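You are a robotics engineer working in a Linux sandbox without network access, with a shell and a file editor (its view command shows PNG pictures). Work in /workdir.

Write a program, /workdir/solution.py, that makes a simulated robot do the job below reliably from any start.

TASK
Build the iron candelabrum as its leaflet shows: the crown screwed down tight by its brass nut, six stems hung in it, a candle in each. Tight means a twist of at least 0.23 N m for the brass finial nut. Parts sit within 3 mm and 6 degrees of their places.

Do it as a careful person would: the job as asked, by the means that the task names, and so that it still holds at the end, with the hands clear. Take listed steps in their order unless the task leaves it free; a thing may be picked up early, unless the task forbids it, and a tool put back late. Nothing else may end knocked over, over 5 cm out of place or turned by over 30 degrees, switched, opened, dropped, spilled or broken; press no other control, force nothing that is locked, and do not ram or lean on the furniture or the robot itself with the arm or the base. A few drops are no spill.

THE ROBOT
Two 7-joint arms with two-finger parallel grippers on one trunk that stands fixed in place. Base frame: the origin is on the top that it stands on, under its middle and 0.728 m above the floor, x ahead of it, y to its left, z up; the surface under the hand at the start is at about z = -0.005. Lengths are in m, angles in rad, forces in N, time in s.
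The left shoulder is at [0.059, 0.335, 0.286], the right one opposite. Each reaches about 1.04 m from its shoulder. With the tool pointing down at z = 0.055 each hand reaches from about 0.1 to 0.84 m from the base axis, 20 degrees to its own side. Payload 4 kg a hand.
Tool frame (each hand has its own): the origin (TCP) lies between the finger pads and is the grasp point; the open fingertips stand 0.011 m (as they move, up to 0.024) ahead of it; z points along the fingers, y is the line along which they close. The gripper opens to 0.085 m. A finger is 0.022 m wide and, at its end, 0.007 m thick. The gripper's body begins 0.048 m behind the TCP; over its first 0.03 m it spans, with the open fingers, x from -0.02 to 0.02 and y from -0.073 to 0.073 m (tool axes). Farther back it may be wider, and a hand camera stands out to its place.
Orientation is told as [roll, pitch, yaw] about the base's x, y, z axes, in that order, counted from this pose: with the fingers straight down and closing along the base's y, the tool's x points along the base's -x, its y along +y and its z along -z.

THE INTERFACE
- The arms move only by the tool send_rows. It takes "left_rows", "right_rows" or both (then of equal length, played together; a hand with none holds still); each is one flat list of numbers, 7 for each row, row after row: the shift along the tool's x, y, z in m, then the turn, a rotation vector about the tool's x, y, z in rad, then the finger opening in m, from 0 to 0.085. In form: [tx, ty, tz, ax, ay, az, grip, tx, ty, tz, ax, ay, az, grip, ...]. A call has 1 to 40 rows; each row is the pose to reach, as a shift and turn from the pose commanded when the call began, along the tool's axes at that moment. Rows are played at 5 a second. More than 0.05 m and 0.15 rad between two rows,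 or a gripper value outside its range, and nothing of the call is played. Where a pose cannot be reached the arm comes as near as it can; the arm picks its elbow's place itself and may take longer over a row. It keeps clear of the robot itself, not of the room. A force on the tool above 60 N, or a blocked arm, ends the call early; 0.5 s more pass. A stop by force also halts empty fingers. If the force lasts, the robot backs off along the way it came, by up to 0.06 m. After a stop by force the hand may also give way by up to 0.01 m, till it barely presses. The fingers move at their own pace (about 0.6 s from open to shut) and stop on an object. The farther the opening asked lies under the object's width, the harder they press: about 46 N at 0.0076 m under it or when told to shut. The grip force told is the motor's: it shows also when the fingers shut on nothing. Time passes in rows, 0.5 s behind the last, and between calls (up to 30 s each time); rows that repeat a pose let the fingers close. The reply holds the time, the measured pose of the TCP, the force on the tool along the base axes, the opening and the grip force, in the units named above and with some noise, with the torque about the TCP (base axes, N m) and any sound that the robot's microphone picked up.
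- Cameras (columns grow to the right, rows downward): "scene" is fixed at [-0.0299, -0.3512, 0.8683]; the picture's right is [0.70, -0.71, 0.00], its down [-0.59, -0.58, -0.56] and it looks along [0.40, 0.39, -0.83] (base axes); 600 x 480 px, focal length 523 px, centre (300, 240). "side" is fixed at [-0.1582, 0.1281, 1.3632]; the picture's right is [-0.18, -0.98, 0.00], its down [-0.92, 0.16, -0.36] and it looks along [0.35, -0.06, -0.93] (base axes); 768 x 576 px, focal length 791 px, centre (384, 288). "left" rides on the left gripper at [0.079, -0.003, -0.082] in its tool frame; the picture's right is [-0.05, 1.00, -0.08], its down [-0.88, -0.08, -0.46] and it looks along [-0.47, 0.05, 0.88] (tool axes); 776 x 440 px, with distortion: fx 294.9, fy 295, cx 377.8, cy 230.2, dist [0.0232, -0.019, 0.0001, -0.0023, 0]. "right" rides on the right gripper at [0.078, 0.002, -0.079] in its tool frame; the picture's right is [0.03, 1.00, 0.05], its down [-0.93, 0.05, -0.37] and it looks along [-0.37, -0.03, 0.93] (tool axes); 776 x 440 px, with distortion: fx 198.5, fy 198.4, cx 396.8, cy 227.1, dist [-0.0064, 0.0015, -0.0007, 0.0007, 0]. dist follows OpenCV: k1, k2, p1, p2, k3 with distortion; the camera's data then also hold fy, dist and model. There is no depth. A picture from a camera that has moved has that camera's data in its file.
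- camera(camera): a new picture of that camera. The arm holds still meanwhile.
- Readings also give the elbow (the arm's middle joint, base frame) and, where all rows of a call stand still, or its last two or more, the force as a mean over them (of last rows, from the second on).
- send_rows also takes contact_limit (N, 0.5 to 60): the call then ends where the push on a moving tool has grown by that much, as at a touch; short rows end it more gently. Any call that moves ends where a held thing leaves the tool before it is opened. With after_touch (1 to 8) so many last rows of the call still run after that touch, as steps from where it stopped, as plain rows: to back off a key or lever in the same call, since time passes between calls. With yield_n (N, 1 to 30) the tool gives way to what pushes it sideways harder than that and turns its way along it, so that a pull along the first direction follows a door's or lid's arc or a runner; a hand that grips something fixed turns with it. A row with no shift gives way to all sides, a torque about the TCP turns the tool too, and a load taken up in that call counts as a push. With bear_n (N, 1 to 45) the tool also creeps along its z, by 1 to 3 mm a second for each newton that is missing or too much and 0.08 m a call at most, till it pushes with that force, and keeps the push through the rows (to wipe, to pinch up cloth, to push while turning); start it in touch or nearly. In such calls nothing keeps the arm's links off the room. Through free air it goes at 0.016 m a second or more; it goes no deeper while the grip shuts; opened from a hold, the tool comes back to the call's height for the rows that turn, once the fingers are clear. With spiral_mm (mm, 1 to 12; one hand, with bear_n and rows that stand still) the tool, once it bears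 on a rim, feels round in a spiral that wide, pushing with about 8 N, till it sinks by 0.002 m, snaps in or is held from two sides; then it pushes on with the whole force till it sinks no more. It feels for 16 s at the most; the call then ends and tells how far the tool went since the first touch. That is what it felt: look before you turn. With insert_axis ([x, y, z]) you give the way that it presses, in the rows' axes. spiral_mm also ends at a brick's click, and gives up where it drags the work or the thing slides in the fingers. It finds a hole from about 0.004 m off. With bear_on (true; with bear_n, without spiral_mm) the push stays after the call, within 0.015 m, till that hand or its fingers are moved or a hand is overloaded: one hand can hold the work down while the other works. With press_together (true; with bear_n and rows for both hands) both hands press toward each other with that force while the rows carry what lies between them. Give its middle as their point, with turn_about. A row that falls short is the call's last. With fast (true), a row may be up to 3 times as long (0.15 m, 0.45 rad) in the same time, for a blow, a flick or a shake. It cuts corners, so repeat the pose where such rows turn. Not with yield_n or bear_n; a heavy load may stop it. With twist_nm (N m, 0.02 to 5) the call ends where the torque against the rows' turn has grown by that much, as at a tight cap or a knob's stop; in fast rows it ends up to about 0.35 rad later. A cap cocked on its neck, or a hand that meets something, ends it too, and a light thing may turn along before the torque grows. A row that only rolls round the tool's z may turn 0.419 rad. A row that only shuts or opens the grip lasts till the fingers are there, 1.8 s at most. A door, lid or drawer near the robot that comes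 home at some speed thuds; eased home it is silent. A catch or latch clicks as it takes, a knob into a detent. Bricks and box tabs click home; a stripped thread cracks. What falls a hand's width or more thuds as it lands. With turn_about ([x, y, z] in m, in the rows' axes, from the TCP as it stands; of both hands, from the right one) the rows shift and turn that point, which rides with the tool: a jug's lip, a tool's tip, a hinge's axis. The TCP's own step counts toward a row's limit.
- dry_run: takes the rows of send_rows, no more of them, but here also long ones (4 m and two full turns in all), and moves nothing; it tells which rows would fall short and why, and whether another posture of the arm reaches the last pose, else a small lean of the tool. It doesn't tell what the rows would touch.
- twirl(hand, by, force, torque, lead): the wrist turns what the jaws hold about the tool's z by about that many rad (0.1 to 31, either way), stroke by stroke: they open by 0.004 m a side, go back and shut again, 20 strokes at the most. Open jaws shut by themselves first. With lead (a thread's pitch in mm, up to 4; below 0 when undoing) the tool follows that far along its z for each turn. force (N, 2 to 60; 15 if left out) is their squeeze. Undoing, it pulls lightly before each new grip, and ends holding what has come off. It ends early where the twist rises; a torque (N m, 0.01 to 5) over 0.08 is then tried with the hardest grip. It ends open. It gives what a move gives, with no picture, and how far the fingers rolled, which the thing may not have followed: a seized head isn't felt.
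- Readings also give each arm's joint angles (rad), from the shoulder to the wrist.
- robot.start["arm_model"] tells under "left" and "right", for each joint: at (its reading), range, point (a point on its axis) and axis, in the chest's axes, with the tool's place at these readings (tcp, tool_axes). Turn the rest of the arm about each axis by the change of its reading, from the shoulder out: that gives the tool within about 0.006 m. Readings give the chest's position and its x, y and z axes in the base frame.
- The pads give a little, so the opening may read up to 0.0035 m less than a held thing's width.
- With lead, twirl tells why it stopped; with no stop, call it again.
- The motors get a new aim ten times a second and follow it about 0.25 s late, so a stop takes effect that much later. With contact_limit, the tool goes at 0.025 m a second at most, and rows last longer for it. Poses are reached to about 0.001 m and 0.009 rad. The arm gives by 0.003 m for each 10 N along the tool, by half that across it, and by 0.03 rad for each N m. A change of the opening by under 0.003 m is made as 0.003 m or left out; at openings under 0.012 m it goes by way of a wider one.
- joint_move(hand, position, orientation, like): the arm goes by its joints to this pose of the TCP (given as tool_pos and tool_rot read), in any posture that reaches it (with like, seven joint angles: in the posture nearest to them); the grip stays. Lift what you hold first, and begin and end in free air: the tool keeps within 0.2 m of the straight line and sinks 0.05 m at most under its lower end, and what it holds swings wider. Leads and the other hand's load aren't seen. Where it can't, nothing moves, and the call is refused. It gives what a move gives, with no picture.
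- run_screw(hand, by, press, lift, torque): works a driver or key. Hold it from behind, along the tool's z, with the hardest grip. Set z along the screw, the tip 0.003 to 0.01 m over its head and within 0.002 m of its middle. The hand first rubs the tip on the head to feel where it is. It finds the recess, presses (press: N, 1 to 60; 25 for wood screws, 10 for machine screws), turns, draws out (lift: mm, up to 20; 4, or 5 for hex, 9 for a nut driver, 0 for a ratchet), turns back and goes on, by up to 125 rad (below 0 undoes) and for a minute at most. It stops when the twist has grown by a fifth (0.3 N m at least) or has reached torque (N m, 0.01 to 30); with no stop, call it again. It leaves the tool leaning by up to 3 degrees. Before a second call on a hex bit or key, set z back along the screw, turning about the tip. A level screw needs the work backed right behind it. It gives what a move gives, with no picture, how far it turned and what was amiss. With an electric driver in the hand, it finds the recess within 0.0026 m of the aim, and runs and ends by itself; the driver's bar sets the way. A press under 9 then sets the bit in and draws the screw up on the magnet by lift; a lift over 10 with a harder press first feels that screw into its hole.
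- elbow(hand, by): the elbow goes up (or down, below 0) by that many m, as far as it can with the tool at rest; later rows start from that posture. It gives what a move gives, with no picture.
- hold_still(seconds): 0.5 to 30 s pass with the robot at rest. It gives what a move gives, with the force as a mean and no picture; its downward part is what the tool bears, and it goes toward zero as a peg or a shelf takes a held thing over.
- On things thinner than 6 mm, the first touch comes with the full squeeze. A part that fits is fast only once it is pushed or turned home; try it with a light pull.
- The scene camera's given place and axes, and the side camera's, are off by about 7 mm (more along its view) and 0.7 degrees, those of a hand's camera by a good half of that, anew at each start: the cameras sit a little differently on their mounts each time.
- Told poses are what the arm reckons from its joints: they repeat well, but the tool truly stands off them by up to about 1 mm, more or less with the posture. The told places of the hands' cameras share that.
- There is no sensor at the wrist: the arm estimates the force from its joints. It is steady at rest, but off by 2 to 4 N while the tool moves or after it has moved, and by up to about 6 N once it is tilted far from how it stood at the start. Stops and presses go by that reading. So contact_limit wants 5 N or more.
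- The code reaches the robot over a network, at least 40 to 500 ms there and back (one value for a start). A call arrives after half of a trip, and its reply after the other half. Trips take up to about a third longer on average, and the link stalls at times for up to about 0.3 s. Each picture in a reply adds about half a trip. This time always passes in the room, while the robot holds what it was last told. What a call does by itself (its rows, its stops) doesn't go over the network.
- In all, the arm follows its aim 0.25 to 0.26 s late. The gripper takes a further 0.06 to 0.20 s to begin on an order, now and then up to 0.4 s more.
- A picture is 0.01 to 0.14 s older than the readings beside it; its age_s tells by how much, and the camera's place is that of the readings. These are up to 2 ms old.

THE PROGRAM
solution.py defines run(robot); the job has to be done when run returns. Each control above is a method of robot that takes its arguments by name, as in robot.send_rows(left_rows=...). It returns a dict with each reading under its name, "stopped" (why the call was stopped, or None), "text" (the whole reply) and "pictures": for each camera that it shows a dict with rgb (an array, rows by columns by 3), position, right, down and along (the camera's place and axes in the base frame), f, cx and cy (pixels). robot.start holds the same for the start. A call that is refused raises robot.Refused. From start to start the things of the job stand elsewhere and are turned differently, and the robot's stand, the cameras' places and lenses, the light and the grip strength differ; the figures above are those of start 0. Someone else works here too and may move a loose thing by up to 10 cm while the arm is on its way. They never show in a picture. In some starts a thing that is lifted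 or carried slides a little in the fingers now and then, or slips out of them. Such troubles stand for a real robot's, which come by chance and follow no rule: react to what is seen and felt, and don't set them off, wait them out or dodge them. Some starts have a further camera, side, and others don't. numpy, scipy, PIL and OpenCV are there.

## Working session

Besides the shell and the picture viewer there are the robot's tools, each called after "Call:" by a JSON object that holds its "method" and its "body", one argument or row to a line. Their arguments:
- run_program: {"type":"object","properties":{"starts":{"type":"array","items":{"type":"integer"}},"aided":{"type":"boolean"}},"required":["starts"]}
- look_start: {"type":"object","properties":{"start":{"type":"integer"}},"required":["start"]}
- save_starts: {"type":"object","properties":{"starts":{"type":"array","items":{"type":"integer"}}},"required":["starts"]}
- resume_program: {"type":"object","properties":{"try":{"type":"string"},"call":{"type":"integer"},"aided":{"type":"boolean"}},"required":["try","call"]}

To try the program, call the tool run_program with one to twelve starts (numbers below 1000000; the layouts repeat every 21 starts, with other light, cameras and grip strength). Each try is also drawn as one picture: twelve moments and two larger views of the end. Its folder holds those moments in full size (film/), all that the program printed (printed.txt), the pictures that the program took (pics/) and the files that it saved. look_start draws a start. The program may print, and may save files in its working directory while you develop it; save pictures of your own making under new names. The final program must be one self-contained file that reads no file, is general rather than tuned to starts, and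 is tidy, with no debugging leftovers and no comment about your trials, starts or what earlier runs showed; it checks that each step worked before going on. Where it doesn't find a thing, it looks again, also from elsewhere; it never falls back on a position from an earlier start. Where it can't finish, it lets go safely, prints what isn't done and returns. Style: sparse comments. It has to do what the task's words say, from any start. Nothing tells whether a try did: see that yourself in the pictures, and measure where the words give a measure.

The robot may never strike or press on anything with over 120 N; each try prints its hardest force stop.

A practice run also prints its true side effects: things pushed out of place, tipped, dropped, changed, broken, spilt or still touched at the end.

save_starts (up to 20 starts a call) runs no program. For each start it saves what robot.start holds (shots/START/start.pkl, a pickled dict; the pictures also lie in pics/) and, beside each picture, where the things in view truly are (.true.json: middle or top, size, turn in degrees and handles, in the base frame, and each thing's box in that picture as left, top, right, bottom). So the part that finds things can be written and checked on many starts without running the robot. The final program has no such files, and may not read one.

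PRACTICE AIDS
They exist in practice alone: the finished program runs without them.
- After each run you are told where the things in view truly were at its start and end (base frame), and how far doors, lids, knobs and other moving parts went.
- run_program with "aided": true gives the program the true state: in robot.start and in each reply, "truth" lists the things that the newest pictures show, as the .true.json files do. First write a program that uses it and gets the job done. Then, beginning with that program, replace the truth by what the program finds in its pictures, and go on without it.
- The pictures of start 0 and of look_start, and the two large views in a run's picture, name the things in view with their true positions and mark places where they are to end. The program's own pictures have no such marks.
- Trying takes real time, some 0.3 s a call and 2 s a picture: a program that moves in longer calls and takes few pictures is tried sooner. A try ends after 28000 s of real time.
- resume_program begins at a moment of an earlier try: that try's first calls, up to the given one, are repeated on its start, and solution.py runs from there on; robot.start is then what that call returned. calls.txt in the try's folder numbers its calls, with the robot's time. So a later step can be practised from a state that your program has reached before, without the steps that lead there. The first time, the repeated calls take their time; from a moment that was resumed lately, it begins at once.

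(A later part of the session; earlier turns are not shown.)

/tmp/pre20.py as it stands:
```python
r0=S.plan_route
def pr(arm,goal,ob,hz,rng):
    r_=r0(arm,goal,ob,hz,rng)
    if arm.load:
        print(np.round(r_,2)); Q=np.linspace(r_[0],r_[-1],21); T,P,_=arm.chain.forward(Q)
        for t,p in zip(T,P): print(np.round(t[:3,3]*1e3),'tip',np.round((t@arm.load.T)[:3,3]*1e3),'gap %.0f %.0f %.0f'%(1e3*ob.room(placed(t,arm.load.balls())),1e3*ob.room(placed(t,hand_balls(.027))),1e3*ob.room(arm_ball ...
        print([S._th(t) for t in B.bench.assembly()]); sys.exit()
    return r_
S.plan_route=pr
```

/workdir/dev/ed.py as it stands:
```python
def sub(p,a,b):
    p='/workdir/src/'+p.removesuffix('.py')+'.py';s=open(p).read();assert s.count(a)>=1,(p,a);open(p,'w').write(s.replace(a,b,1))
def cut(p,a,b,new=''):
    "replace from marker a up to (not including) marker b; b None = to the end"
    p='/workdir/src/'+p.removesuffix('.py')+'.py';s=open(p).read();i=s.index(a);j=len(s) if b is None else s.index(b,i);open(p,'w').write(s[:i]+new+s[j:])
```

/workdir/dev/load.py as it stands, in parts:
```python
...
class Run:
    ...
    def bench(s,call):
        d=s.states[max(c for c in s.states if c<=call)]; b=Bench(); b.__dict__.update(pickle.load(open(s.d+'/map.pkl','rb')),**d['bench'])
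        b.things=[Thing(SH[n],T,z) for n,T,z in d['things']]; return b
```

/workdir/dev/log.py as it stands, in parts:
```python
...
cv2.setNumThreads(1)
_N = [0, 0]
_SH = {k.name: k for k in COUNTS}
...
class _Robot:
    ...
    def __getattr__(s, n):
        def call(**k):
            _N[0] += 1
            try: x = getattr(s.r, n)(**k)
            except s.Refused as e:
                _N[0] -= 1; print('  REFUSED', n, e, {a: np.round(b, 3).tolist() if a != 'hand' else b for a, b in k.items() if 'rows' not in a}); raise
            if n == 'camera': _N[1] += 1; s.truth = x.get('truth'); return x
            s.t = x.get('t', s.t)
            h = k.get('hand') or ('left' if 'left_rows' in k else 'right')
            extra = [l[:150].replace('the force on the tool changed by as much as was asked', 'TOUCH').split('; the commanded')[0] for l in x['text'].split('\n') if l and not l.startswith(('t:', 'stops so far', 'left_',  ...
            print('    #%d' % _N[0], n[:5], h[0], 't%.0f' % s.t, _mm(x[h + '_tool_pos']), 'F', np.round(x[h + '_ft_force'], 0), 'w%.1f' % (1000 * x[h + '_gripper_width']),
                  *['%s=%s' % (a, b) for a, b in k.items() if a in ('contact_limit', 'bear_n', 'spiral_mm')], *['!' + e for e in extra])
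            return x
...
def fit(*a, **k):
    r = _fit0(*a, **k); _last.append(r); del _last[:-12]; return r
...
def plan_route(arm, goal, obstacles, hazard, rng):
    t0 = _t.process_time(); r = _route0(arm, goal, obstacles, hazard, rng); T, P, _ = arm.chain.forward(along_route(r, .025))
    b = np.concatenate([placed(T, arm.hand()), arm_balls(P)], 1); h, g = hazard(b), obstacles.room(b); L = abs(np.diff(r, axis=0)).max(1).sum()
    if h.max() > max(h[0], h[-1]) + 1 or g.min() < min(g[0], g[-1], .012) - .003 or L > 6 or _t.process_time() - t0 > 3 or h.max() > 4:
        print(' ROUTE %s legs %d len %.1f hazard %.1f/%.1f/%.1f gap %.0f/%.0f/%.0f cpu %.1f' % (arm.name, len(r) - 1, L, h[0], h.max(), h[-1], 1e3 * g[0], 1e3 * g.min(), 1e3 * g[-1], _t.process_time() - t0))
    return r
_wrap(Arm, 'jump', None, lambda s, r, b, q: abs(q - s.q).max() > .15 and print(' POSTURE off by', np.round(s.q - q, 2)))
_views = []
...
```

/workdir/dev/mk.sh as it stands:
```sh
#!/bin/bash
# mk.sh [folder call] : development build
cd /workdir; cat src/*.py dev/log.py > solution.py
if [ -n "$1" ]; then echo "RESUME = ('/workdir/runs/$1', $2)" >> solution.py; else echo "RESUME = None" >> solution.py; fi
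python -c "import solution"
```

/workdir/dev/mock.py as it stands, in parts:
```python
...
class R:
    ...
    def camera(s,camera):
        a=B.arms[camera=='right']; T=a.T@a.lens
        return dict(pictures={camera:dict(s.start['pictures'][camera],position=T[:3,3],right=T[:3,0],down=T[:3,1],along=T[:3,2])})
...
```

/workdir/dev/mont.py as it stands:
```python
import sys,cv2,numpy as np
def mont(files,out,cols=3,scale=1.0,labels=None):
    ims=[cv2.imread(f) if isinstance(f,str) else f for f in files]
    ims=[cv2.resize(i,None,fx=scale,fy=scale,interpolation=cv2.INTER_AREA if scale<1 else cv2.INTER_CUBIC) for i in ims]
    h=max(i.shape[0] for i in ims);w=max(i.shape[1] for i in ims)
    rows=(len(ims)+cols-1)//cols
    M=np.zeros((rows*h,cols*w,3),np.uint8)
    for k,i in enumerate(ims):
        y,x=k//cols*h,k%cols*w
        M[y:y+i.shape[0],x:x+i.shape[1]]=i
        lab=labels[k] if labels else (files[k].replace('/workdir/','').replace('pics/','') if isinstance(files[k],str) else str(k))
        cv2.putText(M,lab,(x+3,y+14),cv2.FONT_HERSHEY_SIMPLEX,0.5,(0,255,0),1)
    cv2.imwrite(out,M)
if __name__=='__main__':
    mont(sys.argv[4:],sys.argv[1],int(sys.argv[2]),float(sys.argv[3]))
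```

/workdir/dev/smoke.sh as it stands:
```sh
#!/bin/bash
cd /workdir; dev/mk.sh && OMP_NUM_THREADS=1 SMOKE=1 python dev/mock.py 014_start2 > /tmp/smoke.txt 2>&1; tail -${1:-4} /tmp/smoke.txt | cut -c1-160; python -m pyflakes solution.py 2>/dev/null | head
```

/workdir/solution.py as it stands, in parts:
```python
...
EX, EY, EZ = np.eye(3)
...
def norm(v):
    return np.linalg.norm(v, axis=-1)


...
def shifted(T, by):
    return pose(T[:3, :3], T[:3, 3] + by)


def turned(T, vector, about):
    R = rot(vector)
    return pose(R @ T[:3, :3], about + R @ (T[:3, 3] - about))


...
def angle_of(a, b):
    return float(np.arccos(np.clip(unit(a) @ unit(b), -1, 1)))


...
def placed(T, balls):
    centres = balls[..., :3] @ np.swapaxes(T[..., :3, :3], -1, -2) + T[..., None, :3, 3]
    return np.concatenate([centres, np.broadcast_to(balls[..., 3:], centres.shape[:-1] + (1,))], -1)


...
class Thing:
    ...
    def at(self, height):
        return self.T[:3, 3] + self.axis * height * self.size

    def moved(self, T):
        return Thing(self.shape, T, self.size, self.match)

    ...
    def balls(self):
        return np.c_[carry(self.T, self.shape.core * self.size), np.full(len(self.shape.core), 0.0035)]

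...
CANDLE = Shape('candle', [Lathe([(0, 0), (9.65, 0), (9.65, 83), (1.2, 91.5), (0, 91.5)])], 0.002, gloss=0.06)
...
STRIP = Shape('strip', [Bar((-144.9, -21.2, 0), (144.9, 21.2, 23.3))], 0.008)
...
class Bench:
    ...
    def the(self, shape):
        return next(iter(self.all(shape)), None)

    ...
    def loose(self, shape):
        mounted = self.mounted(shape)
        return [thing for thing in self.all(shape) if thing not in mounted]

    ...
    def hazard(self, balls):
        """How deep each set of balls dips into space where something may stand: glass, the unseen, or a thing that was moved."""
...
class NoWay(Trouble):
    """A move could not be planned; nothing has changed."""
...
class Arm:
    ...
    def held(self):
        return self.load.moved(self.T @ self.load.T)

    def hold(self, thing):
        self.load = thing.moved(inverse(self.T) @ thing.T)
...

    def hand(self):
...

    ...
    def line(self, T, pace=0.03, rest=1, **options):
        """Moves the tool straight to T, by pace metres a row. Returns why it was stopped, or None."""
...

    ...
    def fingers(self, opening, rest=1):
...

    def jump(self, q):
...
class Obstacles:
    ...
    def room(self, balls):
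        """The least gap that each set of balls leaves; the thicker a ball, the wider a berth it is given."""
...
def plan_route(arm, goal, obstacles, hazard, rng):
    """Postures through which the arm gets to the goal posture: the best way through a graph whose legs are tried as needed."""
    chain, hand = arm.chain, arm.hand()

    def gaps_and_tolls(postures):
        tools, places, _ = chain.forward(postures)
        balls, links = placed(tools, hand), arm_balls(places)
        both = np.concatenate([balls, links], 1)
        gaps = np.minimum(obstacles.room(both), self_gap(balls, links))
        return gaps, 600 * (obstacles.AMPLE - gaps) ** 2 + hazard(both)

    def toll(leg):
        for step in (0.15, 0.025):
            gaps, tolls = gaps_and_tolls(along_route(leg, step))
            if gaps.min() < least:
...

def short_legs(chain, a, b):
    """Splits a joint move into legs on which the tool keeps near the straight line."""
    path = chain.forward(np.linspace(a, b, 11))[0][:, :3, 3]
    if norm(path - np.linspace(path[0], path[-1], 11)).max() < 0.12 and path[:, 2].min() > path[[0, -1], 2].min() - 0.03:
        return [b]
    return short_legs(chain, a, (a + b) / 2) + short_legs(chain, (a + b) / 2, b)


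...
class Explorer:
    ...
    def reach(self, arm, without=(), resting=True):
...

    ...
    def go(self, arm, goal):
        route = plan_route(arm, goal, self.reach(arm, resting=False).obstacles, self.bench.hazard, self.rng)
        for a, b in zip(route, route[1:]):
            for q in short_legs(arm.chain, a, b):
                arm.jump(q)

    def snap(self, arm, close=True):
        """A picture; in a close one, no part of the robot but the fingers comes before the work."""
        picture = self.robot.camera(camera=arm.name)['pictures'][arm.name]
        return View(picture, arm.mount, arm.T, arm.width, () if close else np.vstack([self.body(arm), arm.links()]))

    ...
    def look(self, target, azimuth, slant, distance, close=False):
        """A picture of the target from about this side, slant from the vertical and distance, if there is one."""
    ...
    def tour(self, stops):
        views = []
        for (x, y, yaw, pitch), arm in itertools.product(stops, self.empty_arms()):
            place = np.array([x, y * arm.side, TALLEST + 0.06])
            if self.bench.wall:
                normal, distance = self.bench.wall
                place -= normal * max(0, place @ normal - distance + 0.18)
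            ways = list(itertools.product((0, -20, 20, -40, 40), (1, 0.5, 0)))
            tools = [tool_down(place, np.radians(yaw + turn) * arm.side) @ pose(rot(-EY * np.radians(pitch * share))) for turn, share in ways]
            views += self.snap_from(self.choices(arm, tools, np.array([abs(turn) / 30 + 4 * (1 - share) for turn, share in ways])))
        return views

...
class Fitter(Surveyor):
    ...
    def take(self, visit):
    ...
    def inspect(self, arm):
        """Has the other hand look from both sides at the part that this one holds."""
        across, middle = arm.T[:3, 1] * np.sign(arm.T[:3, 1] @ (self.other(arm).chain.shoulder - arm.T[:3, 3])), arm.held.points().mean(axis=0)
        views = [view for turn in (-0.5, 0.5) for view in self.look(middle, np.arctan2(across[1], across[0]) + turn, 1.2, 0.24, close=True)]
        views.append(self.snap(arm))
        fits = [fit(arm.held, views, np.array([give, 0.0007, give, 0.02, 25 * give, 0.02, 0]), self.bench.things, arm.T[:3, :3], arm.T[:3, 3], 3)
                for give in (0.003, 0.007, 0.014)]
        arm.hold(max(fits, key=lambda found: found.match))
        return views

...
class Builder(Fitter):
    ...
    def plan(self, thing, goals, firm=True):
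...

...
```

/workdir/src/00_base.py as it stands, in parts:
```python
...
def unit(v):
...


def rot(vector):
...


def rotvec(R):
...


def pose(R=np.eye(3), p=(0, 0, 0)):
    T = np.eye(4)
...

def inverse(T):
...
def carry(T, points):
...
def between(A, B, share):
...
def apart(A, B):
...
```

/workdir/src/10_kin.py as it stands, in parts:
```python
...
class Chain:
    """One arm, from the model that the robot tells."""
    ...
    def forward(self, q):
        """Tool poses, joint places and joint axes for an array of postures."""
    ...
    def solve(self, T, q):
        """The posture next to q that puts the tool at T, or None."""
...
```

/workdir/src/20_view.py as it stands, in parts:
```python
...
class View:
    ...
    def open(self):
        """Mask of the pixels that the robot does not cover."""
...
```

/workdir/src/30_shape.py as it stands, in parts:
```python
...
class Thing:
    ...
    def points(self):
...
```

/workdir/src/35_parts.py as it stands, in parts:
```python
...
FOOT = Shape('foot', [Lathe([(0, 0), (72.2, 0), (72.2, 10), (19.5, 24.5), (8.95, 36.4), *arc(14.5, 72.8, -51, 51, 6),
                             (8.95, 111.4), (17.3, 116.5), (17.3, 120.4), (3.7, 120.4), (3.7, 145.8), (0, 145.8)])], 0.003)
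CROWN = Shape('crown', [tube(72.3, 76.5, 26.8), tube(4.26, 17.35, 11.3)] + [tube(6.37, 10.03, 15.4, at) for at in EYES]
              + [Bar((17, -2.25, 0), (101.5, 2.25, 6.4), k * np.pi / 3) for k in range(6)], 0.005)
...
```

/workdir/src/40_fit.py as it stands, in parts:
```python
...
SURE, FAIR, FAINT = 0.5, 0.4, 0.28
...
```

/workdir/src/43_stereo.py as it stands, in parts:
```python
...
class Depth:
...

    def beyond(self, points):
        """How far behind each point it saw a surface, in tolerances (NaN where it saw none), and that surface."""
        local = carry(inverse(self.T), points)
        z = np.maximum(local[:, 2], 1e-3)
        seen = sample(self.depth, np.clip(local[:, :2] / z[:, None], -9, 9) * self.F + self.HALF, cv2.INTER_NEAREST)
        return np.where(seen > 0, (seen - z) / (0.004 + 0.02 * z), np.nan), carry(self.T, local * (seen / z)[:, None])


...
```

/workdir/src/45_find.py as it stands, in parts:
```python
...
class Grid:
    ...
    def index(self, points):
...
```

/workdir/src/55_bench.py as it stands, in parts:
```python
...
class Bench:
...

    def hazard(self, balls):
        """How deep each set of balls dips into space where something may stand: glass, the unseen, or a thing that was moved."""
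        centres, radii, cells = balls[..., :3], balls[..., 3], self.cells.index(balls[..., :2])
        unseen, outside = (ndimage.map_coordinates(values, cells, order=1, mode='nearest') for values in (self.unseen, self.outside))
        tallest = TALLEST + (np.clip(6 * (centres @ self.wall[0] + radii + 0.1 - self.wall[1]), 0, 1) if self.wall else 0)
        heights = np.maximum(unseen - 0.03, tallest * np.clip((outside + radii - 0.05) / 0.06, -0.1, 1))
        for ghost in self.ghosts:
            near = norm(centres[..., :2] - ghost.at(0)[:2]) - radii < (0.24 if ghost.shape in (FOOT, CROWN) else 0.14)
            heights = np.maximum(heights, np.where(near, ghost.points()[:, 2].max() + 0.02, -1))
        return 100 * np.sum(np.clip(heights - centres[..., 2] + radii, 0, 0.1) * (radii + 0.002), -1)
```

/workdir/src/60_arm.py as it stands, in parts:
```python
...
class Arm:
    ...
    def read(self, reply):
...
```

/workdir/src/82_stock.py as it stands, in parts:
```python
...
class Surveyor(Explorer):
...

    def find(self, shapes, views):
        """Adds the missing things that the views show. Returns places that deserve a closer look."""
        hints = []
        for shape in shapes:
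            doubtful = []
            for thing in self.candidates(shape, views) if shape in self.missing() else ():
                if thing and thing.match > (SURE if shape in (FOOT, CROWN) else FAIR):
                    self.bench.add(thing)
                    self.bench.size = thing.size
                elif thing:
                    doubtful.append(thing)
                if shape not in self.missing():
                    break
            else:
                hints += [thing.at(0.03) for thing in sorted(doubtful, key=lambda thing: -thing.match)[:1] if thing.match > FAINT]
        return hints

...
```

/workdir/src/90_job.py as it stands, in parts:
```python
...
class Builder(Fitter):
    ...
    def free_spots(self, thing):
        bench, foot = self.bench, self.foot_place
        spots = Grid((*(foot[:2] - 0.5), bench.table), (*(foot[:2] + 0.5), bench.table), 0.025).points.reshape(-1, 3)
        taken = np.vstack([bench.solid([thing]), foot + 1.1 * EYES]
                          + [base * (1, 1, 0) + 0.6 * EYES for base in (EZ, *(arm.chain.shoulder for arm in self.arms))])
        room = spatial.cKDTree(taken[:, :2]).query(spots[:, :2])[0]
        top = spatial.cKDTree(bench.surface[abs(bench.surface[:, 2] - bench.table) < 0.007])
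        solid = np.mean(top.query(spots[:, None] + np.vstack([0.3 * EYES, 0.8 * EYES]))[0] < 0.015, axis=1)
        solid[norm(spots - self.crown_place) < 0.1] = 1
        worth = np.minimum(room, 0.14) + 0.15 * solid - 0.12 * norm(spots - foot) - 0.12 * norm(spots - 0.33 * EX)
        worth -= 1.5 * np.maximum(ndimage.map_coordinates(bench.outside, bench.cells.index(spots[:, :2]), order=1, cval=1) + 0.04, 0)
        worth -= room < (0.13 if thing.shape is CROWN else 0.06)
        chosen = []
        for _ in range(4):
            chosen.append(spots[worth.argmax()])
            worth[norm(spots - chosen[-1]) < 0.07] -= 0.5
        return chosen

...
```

```bash
cd /workdir && cat > /tmp/t.py <<'E'
exec(open('/workdir/dev/load.py').read())
out,d=pickle.load(open('/workdir/runs/025_start20/jm.pkl','rb')); c=Chain.__new__(Chain); c.__dict__=d
print(c.low,c.high)
L=[]
for a,q,b,t in out:
    d=abs(b-a); L.append('%d:%.2f %.1f(%+.1f)'%(d.argmax(),d.max(),t,t-d.max()/.35))
for k in range(0,len(L),6): print(' | '.join(L[k:k+6]))
E
python /tmp/t.py
```

```text
[-3.0543 -2.1991 -3.0543  0.0349 -3.0543 -2.042  -3.0543] [3.0543 2.1991 3.0543 2.5307 3.0543 2.042  3.0543]
3:1.17 3.9(+0.5) | 1:0.00 1.2(+1.2) | 6:2.80 9.1(+1.1) | 6:2.79 9.1(+1.1) | 5:0.00 1.1(+1.1) | 6:2.61 8.7(+1.2)
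6:0.99 4.0(+1.2) | 6:0.99 4.0(+1.2) | 6:2.79 9.1(+1.1) | 6:2.79 9.2(+1.2) | 0:0.91 4.1(+1.5) | 0:0.55 3.1(+1.5)
4:1.00 4.0(+1.2) | 4:1.00 4.0(+1.2) | 5:1.00 4.0(+1.2) | 5:1.00 4.0(+1.2) | 3:0.59 2.6(+0.9) | 3:0.59 2.6(+0.9)
6:0.47 2.5(+1.1) | 5:0.42 2.3(+1.1) | 4:0.81 3.5(+1.2) | 4:0.73 3.3(+1.2) | 6:0.71 3.2(+1.2) | 6:2.38 7.9(+1.1)
6:0.73 3.2(+1.1) | 6:1.20 4.6(+1.2) | 6:2.22 7.5(+1.1) | 6:0.83 3.5(+1.1) | 6:0.41 2.4(+1.2) | 6:1.44 5.2(+1.1)
6:0.96 3.9(+1.1) | 6:1.36 5.0(+1.1) | 4:0.46 2.5(+1.2) | 4:0.41 2.3(+1.1) | 6:1.65 5.8(+1.1) | 6:1.43 5.4(+1.3)
6:2.21 7.5(+1.2) | 6:2.13 7.2(+1.1) | 6:1.80 6.3(+1.2) | 6:2.91 9.4(+1.1) | 6:3.27 10.5(+1.2) | 6:0.38 2.2(+1.1)
6:2.94 9.6(+1.2) | 6:0.96 3.9(+1.1) | 6:2.14 7.4(+1.3) | 4:0.64 2.9(+1.1) | 6:1.51 5.5(+1.2) | 6:0.77 3.3(+1.1)
4:0.94 3.8(+1.1) | 6:0.83 3.5(+1.1) | 6:0.77 3.4(+1.2) | 6:0.45 2.5(+1.2) | 6:1.38 5.0(+1.1) | 6:3.49 11.2(+1.2)
6:0.63 2.9(+1.1) | 6:1.68 6.0(+1.2) | 6:0.96 3.8(+1.1) | 6:0.49 2.7(+1.3)
```

```bash
cd /workdir && cat src/*.py > solution.py && cat >> solution.py <<'E'

def run(robot):
    robot.start = dict(robot.start, pictures={h: robot.camera(camera=h)['pictures'][h] for h in ('left',)})
    a = Arm(robot, 'left'); A, B = a.q, np.array([0.47, 0.23, 0, 1.94, -0.44, 1.64, 2.63]); a.jump(A)
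    for s in (0, .4, 0, .6, 0, .8, 0, .9, 0, 1, 1):
        q0, t0 = a.q, a.reply['t']
        a.jump(A + s * (B - A))
        print(s, 'extra %.1f' % (a.reply['t'] - t0 - abs(a.q - q0).max() / .35), a.force, a.width)
E
```

```text
(no output)
```

Call:
{"method": "resume_program", "body": {
  "try": "022_start20",
  "call": 272,
  "aided": true
}}

```text
start 20: the program ran to its end; ended at 950 s after 13 calls; force stops 0; side effects: cb stem3 is still touched; picture: runs/026_start20/film.png
truly, at the start (base frame, m): candelabrum foot middle [0.252, 0.068, 0.077], turned 158.0 degrees; iron crown ring middle [0.268, 0.45, 0.013], turned -86.0 degrees; iron candle stem middle [0.326, -0.124, 0.074], turned -89.0 degrees; thin dinner candle middle [0.193, -0.082, 0.054], turned -89.0 degrees; iron candle stem middle [0.328, -0.198, 0.074], turned -89.0 degrees; thin dinner candle middle [0.194, -0.134, 0.054], turned -89.0 degrees; iron candle stem middle [0.329, -0.273, 0.074], turned -89.0 degrees; thin dinner candle middle [0.195, -0.186, 0.054], turned -89.0 degrees; iron candle stem middle [0.459, -0.146, 0.018], turned 171.0 degrees; thin dinner candle middle [0.196, -0.238, 0.054], turned -89.0 degrees; iron candle stem middle [0.402, -0.197, 0.074], turned -89.0 degrees; thin dinner candle middle [0.197, -0.289, 0.054], turned -89.0 degrees; iron candle stem middle [0.501, -0.319, 0.018], turned -35.0 degrees; thin dinner candle middle [0.198, -0.341, 0.054], turned -89.0 degrees; brass finial nut middle [0.081, 0.221, 0.015], turned -159.0 degrees; framed grape picture middle [0.57, -0.545, 0.084], turned 1.0 degrees
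truly, at the end (base frame, m): candelabrum foot middle [0.245, 0.037, 0.097], turned 170.0 degrees; iron crown ring middle [0.252, 0.017, 0.16], turned -79.0 degrees; iron candle stem middle [0.362, -0.012, 0.117], turned -32.0 degrees; thin dinner candle middle [0.193, -0.082, 0.054], turned -89.0 degrees; iron candle stem middle [0.34, 0.1, 0.155], turned -32.0 degrees; thin dinner candle middle [0.194, -0.134, 0.054], turned -89.0 degrees; iron candle stem middle [0.16, -0.053, 0.122], turned 26.0 degrees; thin dinner candle middle [0.195, -0.186, 0.054], turned -89.0 degrees; iron candle stem middle [0.187, 0.141, 0.252], turned 48.0 degrees; thin dinner candle middle [0.196, -0.238, 0.054], turned -89.0 degrees; iron candle stem middle [0.272, -0.087, 0.101], turned -63.0 degrees; thin dinner candle middle [0.197, -0.289, 0.054], turned -89.0 degrees; iron candle stem middle [0.228, 0.135, 0.178], turned 17.0 degrees; thin dinner candle middle [0.198, -0.341, 0.054], turned -89.0 degrees; brass finial nut middle [0.253, 0.01, 0.18], turned 24.0 degrees; turned oak post middle [-0.024, -0.592, 0.072], turned -89.0 degrees
0 extra 1.1 [ 1.5 -0.9  0.1] 0.0272
0.4 extra 1.1 [ 1.  -1.  -2.5] 0.0272
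0 extra 1.1 [ 1.1 -0.5 -0.9] 0.0272
0.6 extra 1.2 [ 0.2 -0.6 -1.6] 0.0267
0 extra 1.1 [ 1.4 -0.7 -1.9] 0.0267
0.8 extra 1.3 [ 0.5 -1.6 -1.5] 0.0267
0 extra 1.5 [ 1.6  0.1 -1.9] 0.0265
0.9 extra 1.7 [ 0.3 -1.9 -1.2] 0.0265
0 extra 1.7 [ 2.5 -2.3 -0.4] 0.0265
1 extra 2.3 [1.1 5.7 0. ] 0.028
1 extra 1.2 [ 0.9  5.3 -0.3] 0.028
```

```bash
cd /workdir && cat >> /tmp/t.py <<'E'
A, B = np.array([-0.7, 0.44, 0.01, 2.03, -0.16, 1.2, -0.18]), np.array([0.47, 0.23, 0, 1.94, -0.44, 1.64, 2.63])
TA=c.forward(A)[0]; tip=carry(inverse(TA),[.196,.341,.114])
for s in (.4,.6,.8,.9,1):
    TB=c.forward(A+s*(B-A))[0]; Q=[c.solve(between(TA,TB,u),A+u*s*(B-A)) for u in np.linspace(0,1,41)]
    print(s,'extra',(abs(np.diff(Q,axis=0)).max(1).sum()-abs(s*(B-A)).max())/.35,'rot',apart(TA,TB)[1]/.35-abs(s*(B-A)).max()/.35)
for u in np.linspace(0,1,11): print(np.round(1e3*carry(between(TA,TB,u),tip)))
E
python /tmp/t.py | tail -16
```

```text
0.4 extra 0.0 rot 1.1358116746435982
0.6 extra 0.0 rot 1.7077573126356906
0.8 extra -1.2688263138573218e-15 rot 2.2658075742688197
0.9 extra 19.960131798411272 rot 0.9689704273138915
1 extra 18.6821833274688 rot -0.8858023232255139
[196. 341. 114.]
[201. 306. 120.]
[206. 275. 124.]
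[210. 248. 127.]
[211. 224. 130.]
[209. 205. 133.]
[205. 188. 137.]
[196. 173. 144.]
[184. 158. 152.]
[168. 144. 163.]
[149. 128. 177.]
```

```bash
cd /workdir && cat >> /tmp/t.py <<'E'
print('----')
def bt(A,B,u,long):
    r=rotvec(A[:3,:3].T@B[:3,:3]); r=r-2*np.pi*unit(r)*long
    return pose(A[:3,:3]@rot(r*u),A[:3,3]+u*(B[:3,3]-A[:3,3]))
for s in (.4,.6,.8,.9,1):
    TB=c.forward(A+s*(B-A))[0]; Q=[c.solve(bt(TA,TB,u,s>.85),A+u*s*(B-A)) for u in np.linspace(0,1,41)]
    D=abs(np.diff(Q,axis=0)).max(1); m=abs(s*(B-A)).max()
    print(s,'extra sum %.2f max %.2f'%((D.sum()-m)/.35,(D.max()*40-m)/.35))
for u in np.linspace(0,1,11): print(np.round(1e3*carry(bt(TA,TB,u,1),tip)))
E
python /tmp/t.py | tail -16
```

```text
0.4 extra sum 0.00 max 0.34
0.6 extra sum 0.00 max 0.89
0.8 extra sum -0.00 max 1.84
0.9 extra sum 0.00 max 2.52
1 extra sum 0.00 max 3.37
[196. 341. 114.]
[165. 324. 137.]
[138. 314. 154.]
[117. 307. 165.]
[105. 301. 169.]
[101. 292. 169.]
[105. 277. 166.]
[115. 253. 164.]
[127. 220. 163.]
[140. 178. 167.]
[149. 128. 177.]
```

```bash
cd /workdir && grep -B6 -A4 "POSTURE off by \[ 1.45" runs/022_start10/printed.txt | cut -c1-120; c=$(grep -B1 "POSTURE off by \[ 1.45" runs/022_start10/printed.txt | head -1 | sed 's/ *#\([0-9]*\).*/\1/'); sed -n "$((c-3)),$((c+3))p" runs/022_start10/calls.txt; grep STEP runs/022_start10/printed.txt | head -3;  cat > /tmp/pre.py <<'E'
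r0=S.plan_route
def pr(arm,goal,ob,hz,rng):
    r_=r0(arm,goal,ob,hz,rng)
    if len(r_)>3: print(np.round(r_,2)); print(np.round(arm.chain.forward(r_)[0][:,:3,3],3)); sys.exit()
    return r_
S.plan_route=pr
E
PRE="$(cat /tmp/pre.py)" python dev/mock.py 022_start10 2>&1 | grep -v "#" | tail -12
```

```text
STEP at call 49 t110 cpu27 [0, 0, 0, 0]
 GRASP crown [471.2 403.4 -4.8] t0.0 left cost 1.5 lean 0 w3/21 way [0.0 0.0 110.0]
    #50 send_ l t130 [14.1 596.5 456.0] F [ 2. -0.  0.] w20.8
 ROUTE right legs 4 len 2.9 hazard 0.0/0.5/0.0 gap 30/4/30 cpu 1.1
    #51 joint r t132 [241.2 -177.7 320.0] F [ 2. -0.  2.] w85.3
    #52 joint r t137 [252.9 -371.7 731.5] F [-4.  6.  1.] w85.3
 POSTURE off by [ 1.45  0.17 -0.22 -0.01  1.19  0.57 -0.88]
    #53 joint r t144 [-57.5 -604.6 711.3] F [-0.  4.  1.] w85.3
    #54 joint r t147 [-93.8 -551.8 456.0] F [1. 1. 0.] w85.3
    #55 joint l t150 [300.9 583.5 432.0] F [1. 0. 1.] w20.8
    #56 joint l t152 [497.6 472.9 99.4] F [-1. -1.  1.] w20.8
49 110.7 s camera
50 129.5 s send_rows
51 132.2 s joint_move
52 136.8 s joint_move
53 143.5 s joint_move
54 146.6 s joint_move
55 149.6 s joint_move
STEP at call 49 t110 cpu27 [0, 0, 0, 0]
STEP at call 71 t181 cpu32 [1, 0, 0, 0]
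STEP at call 92 t233 cpu37 [1, 0, 0, 0]
Traceback (most recent call last):
  File "/workdir/dev/mock.py", line 33, in <module>
    SMOKE=os.environ.get('SMOKE'); r=R(); B=Builder(S._Robot(r) if SMOKE else r); d=S._restore(B,folder,call)
                                                                                    ^^^^^^^^^^
AttributeError: module 'solution' has no attribute '_restore'
```

```bash
cd /workdir && dev/mk.sh; sed -i 's/if len(r_)>3:/if 1:/' /tmp/pre.py; PRE="$(cat /tmp/pre.py)" python dev/mock.py 022_start10 2>&1 | grep -v "#" | tail -12; ls runs/022_start10/film
```

```text
STEP at call 49 t0 cpu1 [0, 0, 0, 0]
 GRASP crown [471.2 403.4 -4.8] t0.0 left cost 1.5 lean 0 w3/21 way [0.0 0.0 110.0]
[[ 0.48  0.05 -0.1   1.98 -0.05  1.2  -1.09]
 [-0.08 -0.48 -0.14  1.6  -0.18  1.52 -0.99]
 [-0.65 -0.7   0.56  1.65 -0.05  1.89 -0.65]
 [-2.18 -0.09 -0.    1.47  0.    1.76  0.  ]]
[[ 0.281 -0.168  0.257]
 [ 0.289 -0.247  0.524]
 [ 0.056 -0.44   0.486]
 [-0.094 -0.552  0.456]]
00_0s.png
01_34s.png
02_62s.png
03_129s.png
04_165s.png
05_213s.png
06_268s.png
07_367s.png
08_549s.png
09_762s.png
10_946s.png
11_1123s.png
```

View /workdir/runs/022_start10/film.png

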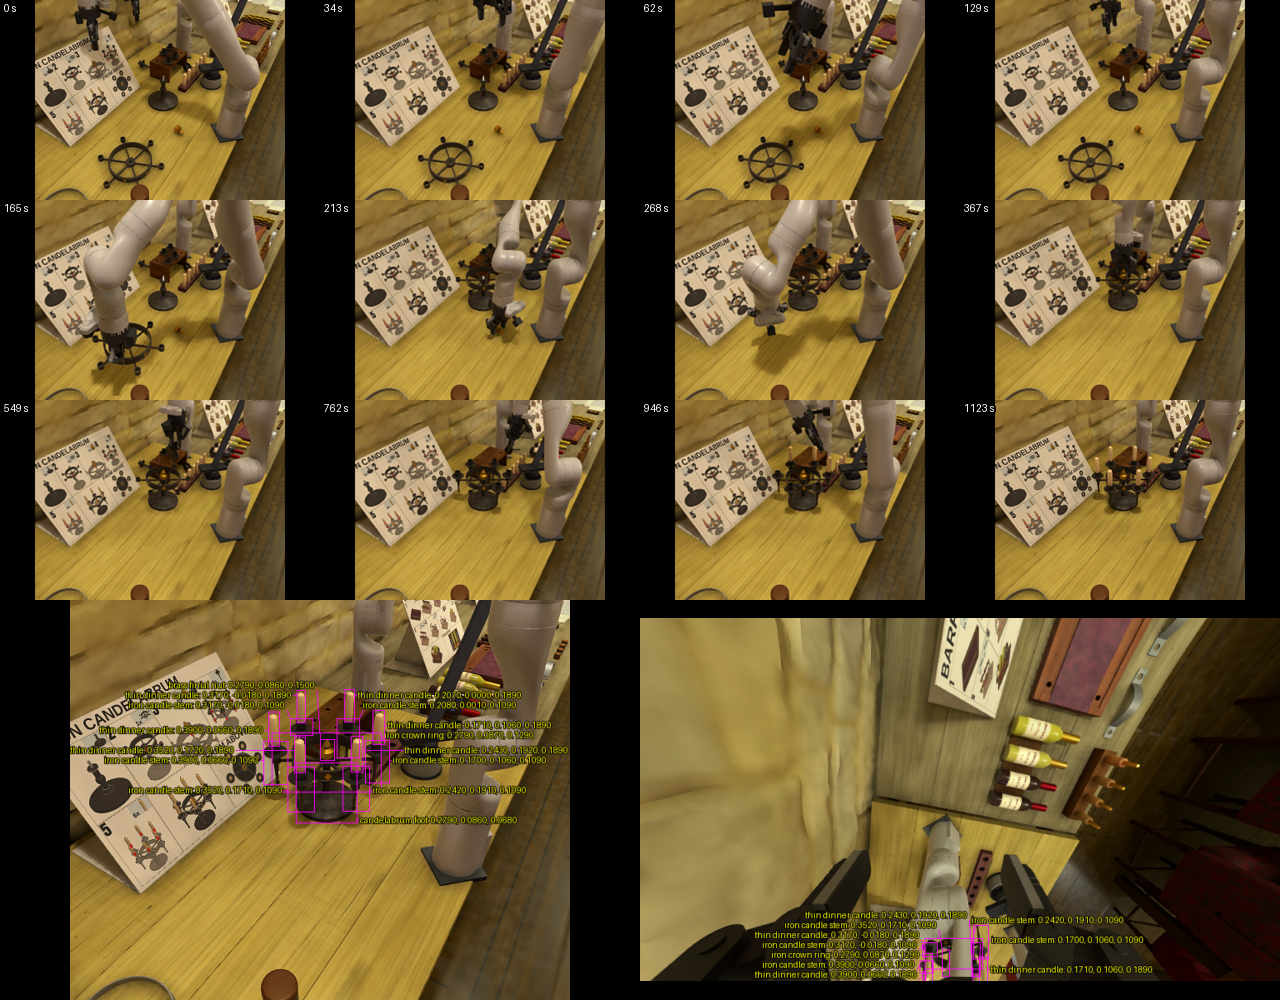

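```bash
cd /workdir && cat src/40_fit.py | sed -n 30,111p
```

```text
            J = np.c_[gain @ frame, np.cross(points - pivot, gain) @ frame, np.sum(gain * (points - thing.at(0)), 1),
                      np.sum(gain * flanks[seen], 1)]
            pitch = np.clip(2.5 * norm(J * spread) / self.BINS, 0.35, 1.6)
            across = (pitch[:, None] * np.arange(-self.BINS - 1, self.BINS + 2))[..., None] * normals[:, None]
            lanes = np.array([-1.2, 0, 1.2])[:, None, None, None] * (normals[:, None, ::-1] * (1, -1))
            spots = pixels[0][:, None] + across
            tones = sample(view.smooth(), spots + lanes)
            middle = tones.mean(axis=0)
            slope = (middle[:, 2:] - middle[:, :-2]) / (2 * pitch[:, None, None]).astype(np.float32)
            power = np.mean(slope ** 2, -1) * view.sees(spots[:, 1:-1])
            askew = np.mean((tones[2] - tones[0])[:, 1:-1] ** 2, -1) / 2.4 ** 2
            strength = power / (power + 6 * askew + (0.025 * middle[:, 1:-1].mean(axis=-1) + 1.0) ** 2)
            self.rows.append((J, pitch, np.sqrt(power), strength, outline))
        if self.rows:
            self.J, self.pitch, steep, strength, self.outline = map(np.concatenate, zip(*self.rows))
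            before, here, after = steep[:, :-2], steep[:, 1:-1], steep[:, 2:]
            self.peaks = strength[:, 1:-1] * ((here >= before) & (here > after))
            self.peaks *= np.minimum(1, 2 * here / (ndimage.maximum_filter1d(here, 15, axis=1) + 1e-6))
            self.offsets = self.pitch[:, None] * (np.arange(1 - self.BINS, self.BINS)
                                                  + np.clip(0.5 * (after - before) / (2 * here - before - after + 1e-6), -0.5, 0.5))

    def scores(self, changes, blur):
        soft = ndimage.grey_dilation(self.peaks, structure=-(np.arange(-4, 5)[None] / (2.0 * blur)) ** 2, mode='constant')
        soft[:, [0, -1]] = soft.mean(axis=1, keepdims=True)
        bins = (changes @ (self.J / self.pitch[:, None]).T + self.BINS - 0.5).clip(0, 2 * self.BINS - 2).astype(int)
        return soft[np.arange(len(soft)), bins].mean(axis=1)

    def nearest(self, change, width):
        miss = self.offsets - (self.J @ change)[:, None]
        weight = self.peaks * np.exp(-0.5 * (miss / width) ** 2)
        best = np.arange(len(miss)), weight.argmax(axis=1)
        return self.offsets[best], weight[best]


def neighbours(thing, others):
    return [o for o in others if o is not thing and norm(o.at(0.04) - thing.at(0.04)) < 0.25]


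def fit(guess, views, free, others=(), frame=np.eye(3), pivot=None, searches=2, thin=1):
    """The thing as the views show it near a guess; its match tells what share of its edges were found."""
    pivot = guess.points().mean(axis=0) if pivot is None else pivot
    others = neighbours(guess, others)
    total, free = np.zeros(8), np.r_[free, guess.shape.gloss]

    def changed():
        return Thing(guess.shape, shifted(turned(guess.T, frame @ total[3:6], pivot), frame @ total[:3]),
                     guess.size * (1 + total[6]))

    for stage in range(searches + 2):
        searching = stage < searches
        spread = free * 0.4 ** stage * searching
        seen = Evidence(changed(), views, others, pivot + frame @ total[:3], frame, spread, total[7], thin * (2 if searching else 1))
        if not seen.rows:
            return Thing(guess.shape, guess.T, guess.size)
        change = np.zeros(8)
        if searching:
            for share, blur in ((1, 1.8), (0.45, 1.2), (0.2, 0.9)):
                trials = change + SCATTER * spread * share
                doubt = 0.004 * np.sum(((total + trials) / (free + 1e-9)) ** 2, 1)
                change = trials[np.argmax(seen.scores(trials, blur) - doubt)]
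        else:
            for width in (1.3, 1.0, 0.8, 0.7):
                offsets, weight = seen.nearest(change, width)
                # The errors within a picture go together, so many edges tell little more than a few.
                A, weight = seen.J * free, weight * min(1, 30 * len(seen.rows) / (weight.sum() + 1))
                change = free * np.linalg.solve((A.T * weight) @ A + 2 * np.eye(8),
                                                (A.T * weight) @ offsets - 2 * total / (free + 1e-9))
        total += change
    thing = changed()
    weight, worth = seen.nearest(change, 0.9)[1], np.where(seen.outline, 1, 0.3)
    thing.match = float(weight @ worth / (worth.sum() + 12 / thin))
    return thing


def fit_held(guess, view, others, slide, sink):
    """Between the flat pads a thing can sink, slide and swing, but hardly move across them."""
    across = view.tool[:3, 1]
    level = unit(np.cross(across, 0.1 * view.tool[:3, 2] - EZ))
    free = np.array([slide, 0.0005, sink, 0.012, 20 * slide, 0.012, 0])
    return fit(guess, [view], free, others, np.stack([level, across, np.cross(level, across)], 1), carry(view.tool, EZ * 0.012))
```

```bash
cd /workdir && python - <<'E'
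exec(open('dev/ed.py').read())
cut('60_arm','def short_legs',None,'''def waypoints(route, step):
    return np.vstack([np.linspace(a, b, int(abs(b - a).max() / step) + 2)[1:] for a, b in zip(route, route[1:])])[:-1]


''')
sub('60_arm','''    chain, hand = arm.chain, arm.hand()
''','''    chain, hand = arm.chain, arm.hand()
    # A load may swing in the fingers.
    sway = arm.load.balls()[::4] if arm.load else np.zeros((1, 4))
    sway[:, 3] = 0.3 * norm(sway[:, :3])
''')
sub('60_arm','return gaps, 600 * (obstacles.AMPLE - gaps) ** 2 + hazard(both)','''near, swinging = obstacles.AMPLE - gaps, obstacles.AMPLE - obstacles.room(placed(tools, sway))
        return gaps, 2000 * near ** 2 + 500 * swinging ** 2 + hazard(both)''')
cut('80_look','        route = plan_route(','    def snap','''        """Goes in short steps, since a long joint move takes a way of its own; plans anew if the arm picks another posture."""
        obstacles = self.reach(arm, resting=False).obstacles
        for _ in range(4):
            for q in waypoints(plan_route(arm, goal, obstacles, self.bench.hazard, self.rng), 0.55 if arm.load else 1.0):
                arm.jump(q)
                if abs(arm.q - q).max() > 0.8:
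                    break
            else:
                return arm.jump(goal)
        raise NoWay(f'the {arm.name} arm does not keep to its way')

''')
cut('85_skills','''        fits = [fit(arm.held, views, np.array([give''','''        return views''','''        guesses = [(arm.held, give) for give in (0.003, 0.007, 0.014)]
        guesses += [(arm.held.moved(turned(arm.T, across * angle, carry(arm.T, EZ * 0.014))), 0.007) for angle in np.linspace(-1.1, 1.1, 12)]
        fits = [fit(guess, views, np.array([give, 0.0007, give, 0.02, 25 * give, 0.02, 0]), self.bench.things, arm.T[:3, :3], arm.T[:3, 3], 3)
                for guess, give in guesses]
        arm.hold(max(fits, key=lambda found: found.match - 0.1 * angle_of(found.axis, arm.held.axis)))
''')
s=open('dev/log.py').read()
s=s.replace("""            _N[0] += 1
            try:""","""            _N[0] += 1; cpu = _t.process_time() - s.__dict__.get('cpu', 0); prev = s.__dict__.get('x')
            try:""")
s=s.replace("""            if n == 'camera': _N[1]""","""            s.cpu, s.x = _t.process_time(), None if n == 'camera' else x
            if n == 'joint_move' and prev:
                key = k['hand'] + '_joint angles'; e = x['t'] - prev['t'] - min(cpu, 30) - abs(np.subtract(x[key], prev[key])).max() / .35; _E.append(e)
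                if e > np.median(_E) + .7: print(' SLOW jump by %.1f' % (e - np.median(_E)))
            if n == 'camera': _N[1]""")
s=s.replace("_N = [0, 0]","_N, _E = [0, 0], []").replace("abs(q - s.q).max() > .15 and","abs(q - s.q).max() > .6 and")
open('dev/log.py','w').write(s)
E
dev/smoke.sh 2; grep -c joint /tmp/smoke.txt; grep ROUTE /tmp/smoke.txt | head; PRE="$(cat /tmp/pre20.py)" python dev/mock.py 022_start20 264 2>&1 | grep -v "#" | head -8
dev/mk.sh 022_start21 $(grep "STEP.*\[1, 1, 6, 0\]" runs/022_start21/printed.txt | head -1 | cut -d' ' -f4); tail -1 solution.py; cat >> solution.py <<'E'
def work(self):
    for k, thing in enumerate(sorted(self.bench.loose(CANDLE), key=lambda t: norm(t.at(0) - self.foot_place))):
        goals = self.goals(CANDLE); visit = self.plan(thing, goals)[1]; self.take(visit); a = visit.arm
        way = (self.foot_place + 0.25 * EZ - a.held.at(0.06))
        a.line(shifted(a.T, [-0.05 * EZ, 0.1 * way, 0.2 * way, 0 * way, 0.08 * way, 0.3 * way][k] + self.rng.normal(size=3) * 0.004)); a.load = None
        a.fingers(0.05, 20); print(a.reply['text'][-60:])
    self.look(self.bench.the(STRIP).at(0), 0, 0.1, 0.35)
    print([(x['centre'], x['tilt']) for x in self.robot.truth if 'dinner' in x['name']])
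Builder.work = work
E
```

```text
STEP at call 467 t0 cpu38 [1, 1, 6, 6]
UNDONE [] t1511 cpu38
132
 ROUTE left legs 2 len 3.0 hazard 0.0/0.0/0.0 gap 30/6/21 cpu 0.4
STEP at call 264 t0 cpu0 [1, 1, 5, 0]
 GRASP stem [195.6 341.1 3.7] t75.9 left cost 1.0 lean 30 w27/45 way [0.0 0.0 110.0]
[[-0.71  0.44 -0.01  2.03 -0.15  1.2  -0.19]
 [ 0.47  0.16  0.    1.81 -0.45  1.82  2.54]
 [ 0.47  0.23  0.    1.94 -0.44  1.64  2.63]]
[260. 439. 155.] tip [196. 341. 114.] gap 30 30 30
[267. 423. 162.] tip [190. 334. 121.] gap 30 30 30
[273. 406. 168.] tip [184. 329. 127.] gap 30 30 30
RESUME = ('/workdir/runs/022_start21', 248)
```

```bash
cd /workdir && sed -i 's/^Builder.work = work$/    self.review(self.bench.the(STRIP).at(0)); _work0(self)\n_work0 = Builder.work; Builder.work = work/' solution.py && sed -n '/^def work(self)/,$p' solution.py > dev/drop_candles.py && python -c "import solution"
```

```text
(no output)
```

Call:
{"method": "resume_program", "body": {
  "try": "022_start21",
  "call": 248,
  "aided": true
}}

```text
start 21: the program ran to its end; ended at 1542 s after 379 calls; force stops 0; side effects: none; picture: runs/027_start21/film.png
truly, at the start (base frame, m): candelabrum foot middle [0.391, 0.029, 0.072], turned 40.0 degrees; iron crown ring middle [0.287, 0.37, 0.009], turned -87.0 degrees; iron candle stem middle [0.425, -0.147, 0.069], turned -84.0 degrees; thin dinner candle middle [0.292, -0.118, 0.049], turned -84.0 degrees; iron candle stem middle [0.433, -0.22, 0.069], turned -84.0 degrees; thin dinner candle middle [0.298, -0.168, 0.049], turned -84.0 degrees; iron candle stem middle [0.44, -0.293, 0.069], turned -84.0 degrees; thin dinner candle middle [0.303, -0.219, 0.049], turned -84.0 degrees; iron candle stem middle [0.498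, -0.14, 0.069], turned -84.0 degrees; thin dinner candle middle [0.308, -0.269, 0.049], turned -84.0 degrees; iron candle stem middle [0.505, -0.213, 0.069], turned -84.0 degrees; thin dinner candle middle [0.313, -0.32, 0.049], turned -84.0 degrees; iron candle stem middle [0.602, -0.28, 0.013], turned 177.0 degrees; thin dinner candle middle [0.319, -0.37, 0.049], turned -84.0 degrees; brass finial nut middle [0.141, 0.202, 0.011], turned 137.0 degrees; candelabrum leaflet middle [0.616, 0.168, 0.14], turned -85.0 degrees
truly, at the end (base frame, m): candelabrum foot middle [0.391, 0.029, 0.072], turned 40.0 degrees; iron crown ring middle [0.392, 0.028, 0.136], turned -60.0 degrees; iron candle stem middle [0.508, 0.029, 0.115], turned -30.0 degrees; thin dinner candle middle [0.508, 0.028, 0.198], turned -54.0 degrees; iron candle stem middle [0.45, 0.129, 0.115], turned -45.0 degrees; thin dinner candle middle [0.334, 0.129, 0.198], turned -111.0 degrees; iron candle stem middle [0.333, 0.129, 0.115], turned -30.0 degrees; thin dinner candle middle [0.334, -0.074, 0.198], turned -85.0 degrees; iron candle stem middle [0.274, 0.027, 0.115], turned -60.0 degrees; thin dinner candle middle [0.275, 0.027, 0.198], turned -58.0 degrees; iron candle stem middle [0.334, -0.074, 0.115], turned -45.0 degrees; thin dinner candle middle [0.451, -0.072, 0.198], turned -38.0 degrees; iron candle stem middle [0.451, -0.073, 0.115], turned -38.0 degrees; thin dinner candle middle [0.451, 0.129, 0.198], turned -91.0 degrees; brass finial nut middle [0.391, 0.029, 0.157], turned -2.0 degrees; candelabrum leaflet middle [0.616, 0.168, 0.14], turned -85.0 degrees
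```

```bash
cd /workdir && grep "^\[(\|GRASP\|LAY\|^the \|^no \|SLOW\|POSTURE\|^     candle\|NOT SEEN\|REFUSED\|^END\|^The\|^Not" runs/027_start21/printed.txt | cut -c1-200 | tail -n +7 | head -60
```

```text
[([0.293, -0.133, 0.055], 23), ([0.359, -0.201, 0.018], 72), ([0.316, -0.162, 0.067], 0), ([0.309, -0.269, 0.049], 0), ([0.315, -0.289, 0.067], 0), ([0.351, -0.25, 0.043], 0)]
     candle [310.0 -267.9 1.0] t0.6 m0.56 
     candle [294.0 -112.2 6.5] t22.9 m0.64 
     candle [402.5 -188.4 2.7] t71.1 m0.88 
     candle [316.9 -162.3 23.1] t0.9 m0.56 missing ['candle'] hints ['[316.0 -288.8 51.9]']
     candle [315.4 -289.3 26.5] t0.4 m0.48 
     candle [345.7 -657.2 8.7] t65.8 m0.42 missing [] hints []
 GRASP candle [315.9 -162.3 22.6] t0.9 left cost 2.4 lean 0 w20/35 way [0.0 0.0 110.0]
 SLOW jump by 0.8
 SLOW jump by 0.8
 GRASP candle [315.4 -289.3 26.5] t0.4 left cost 1.8 lean 0 w20/33 way [0.0 0.0 110.0]
 GRASP candle [293.4 -112.4 7.3] t23.0 left cost 1.0 lean 23 w20/38 way [0.0 -10.3 24.2]
 GRASP candle [309.6 -267.8 1.1] t0.6 left cost 0.3 lean 0 w20/38 way [-0.3 -0.0 26.3]
 GRASP candle [401.9 -188.3 2.6] t70.9 left cost 3.5 lean 25 w20/35 way [-3.4 11.5 3.0]
the left hand did not get through: stopped in row 6 (left hand): the force on the tool changed by as much as was asked; the commanded pose now lies on the row's line, as far along as the tool got
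 GRASP candle [402.3 -188.2 2.9] t70.8 left cost 2.0 lean 25 w20/36 way [-3.4 11.5 3.0]
the left hand did not get through: stopped in row 6 (left hand): the force on the tool changed by as much as was asked; the commanded pose now lies on the row's line, as far along as the tool got
 SLOW jump by 1.0
 GRASP candle [401.2 -188.9 4.0] t70.8 right cost 4.2 lean 17 w20/32 way [-3.4 11.5 3.0]
 SLOW jump by 0.8
 GRASP candle [345.7 -657.2 8.7] t65.8 right cost 38.3 lean 9 w20/29 way [29.6 40.3 3.0]
   see candle [345.7 -657.2 8.7] t65.8 moved [0.3 0.5 -0.3] m0.16 n1 NOT SEEN  TRUE [-20.7 372.0 14.7] t0
the candle is not where it should be
     candle [350.2 -249.9 -2.7] t0.2 m0.43 missing [] hints []
 GRASP candle [350.2 -249.9 -2.7] t0.2 left cost 1.4 lean 0 w20/38 way [0.0 0.0 110.0]
The candelabrum is built.
END t1542 cpu93 calls 627 pics 87
```

```bash
cd /workdir && python - <<'E'
exec(open('dev/ed.py').read())
sub('55_bench','''    def hazard(self''','''    def beyond(self, points):
        return ndimage.map_coordinates(self.outside, self.cells.index(points[..., :2]), order=1, mode='nearest')

    def hazard(self''')
sub('55_bench','''        centres, radii, cells = balls[..., :3], balls[..., 3], self.cells.index(balls[..., :2])
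        unseen, outside = (ndimage.map_coordinates(values, cells, order=1, mode='nearest') for values in (self.unseen, self.outside))
''','''        centres, radii = balls[..., :3], balls[..., 3]
        unseen = ndimage.map_coordinates(self.unseen, self.cells.index(centres[..., :2]), order=1, mode='nearest')
''')
sub('55_bench','np.clip((outside + radii','np.clip((self.beyond(centres) + radii')
sub('90_job','ndimage.map_coordinates(bench.outside, bench.cells.index(spots[:, :2]), order=1, cval=1)','bench.beyond(spots)')
sub('82_stock','''                if thing and thing.match > (SURE if shape in (FOOT, CROWN) else FAIR):
''','''                if thing and thing.match > self.proof_for(thing):
''')
sub('82_stock','''    def find(self, shapes''','''    def proof_for(self, thing):
        """The match that a find needs: more where it lies away from the kit, among other things."""
        astray = np.clip(self.bench.beyond(thing.points()).min() - 0.08, 0, 0.1) if self.surveyed else 0
        return SURE if thing.shape in (FOOT, CROWN) else FAIR + astray

    def find(self, shapes''')
E
grep -n "def index" -A4 src/45_find.py; dev/smoke.sh 2; dev/mk.sh
```

```text
8:    def index(self, points):
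9-        return np.moveaxis((points - self.low) / self.step, -1, 0)
10-
11-
12-def peaks(score, spacing, count):
STEP at call 467 t0 cpu42 [1, 1, 6, 6]
UNDONE [] t1511 cpu42
```

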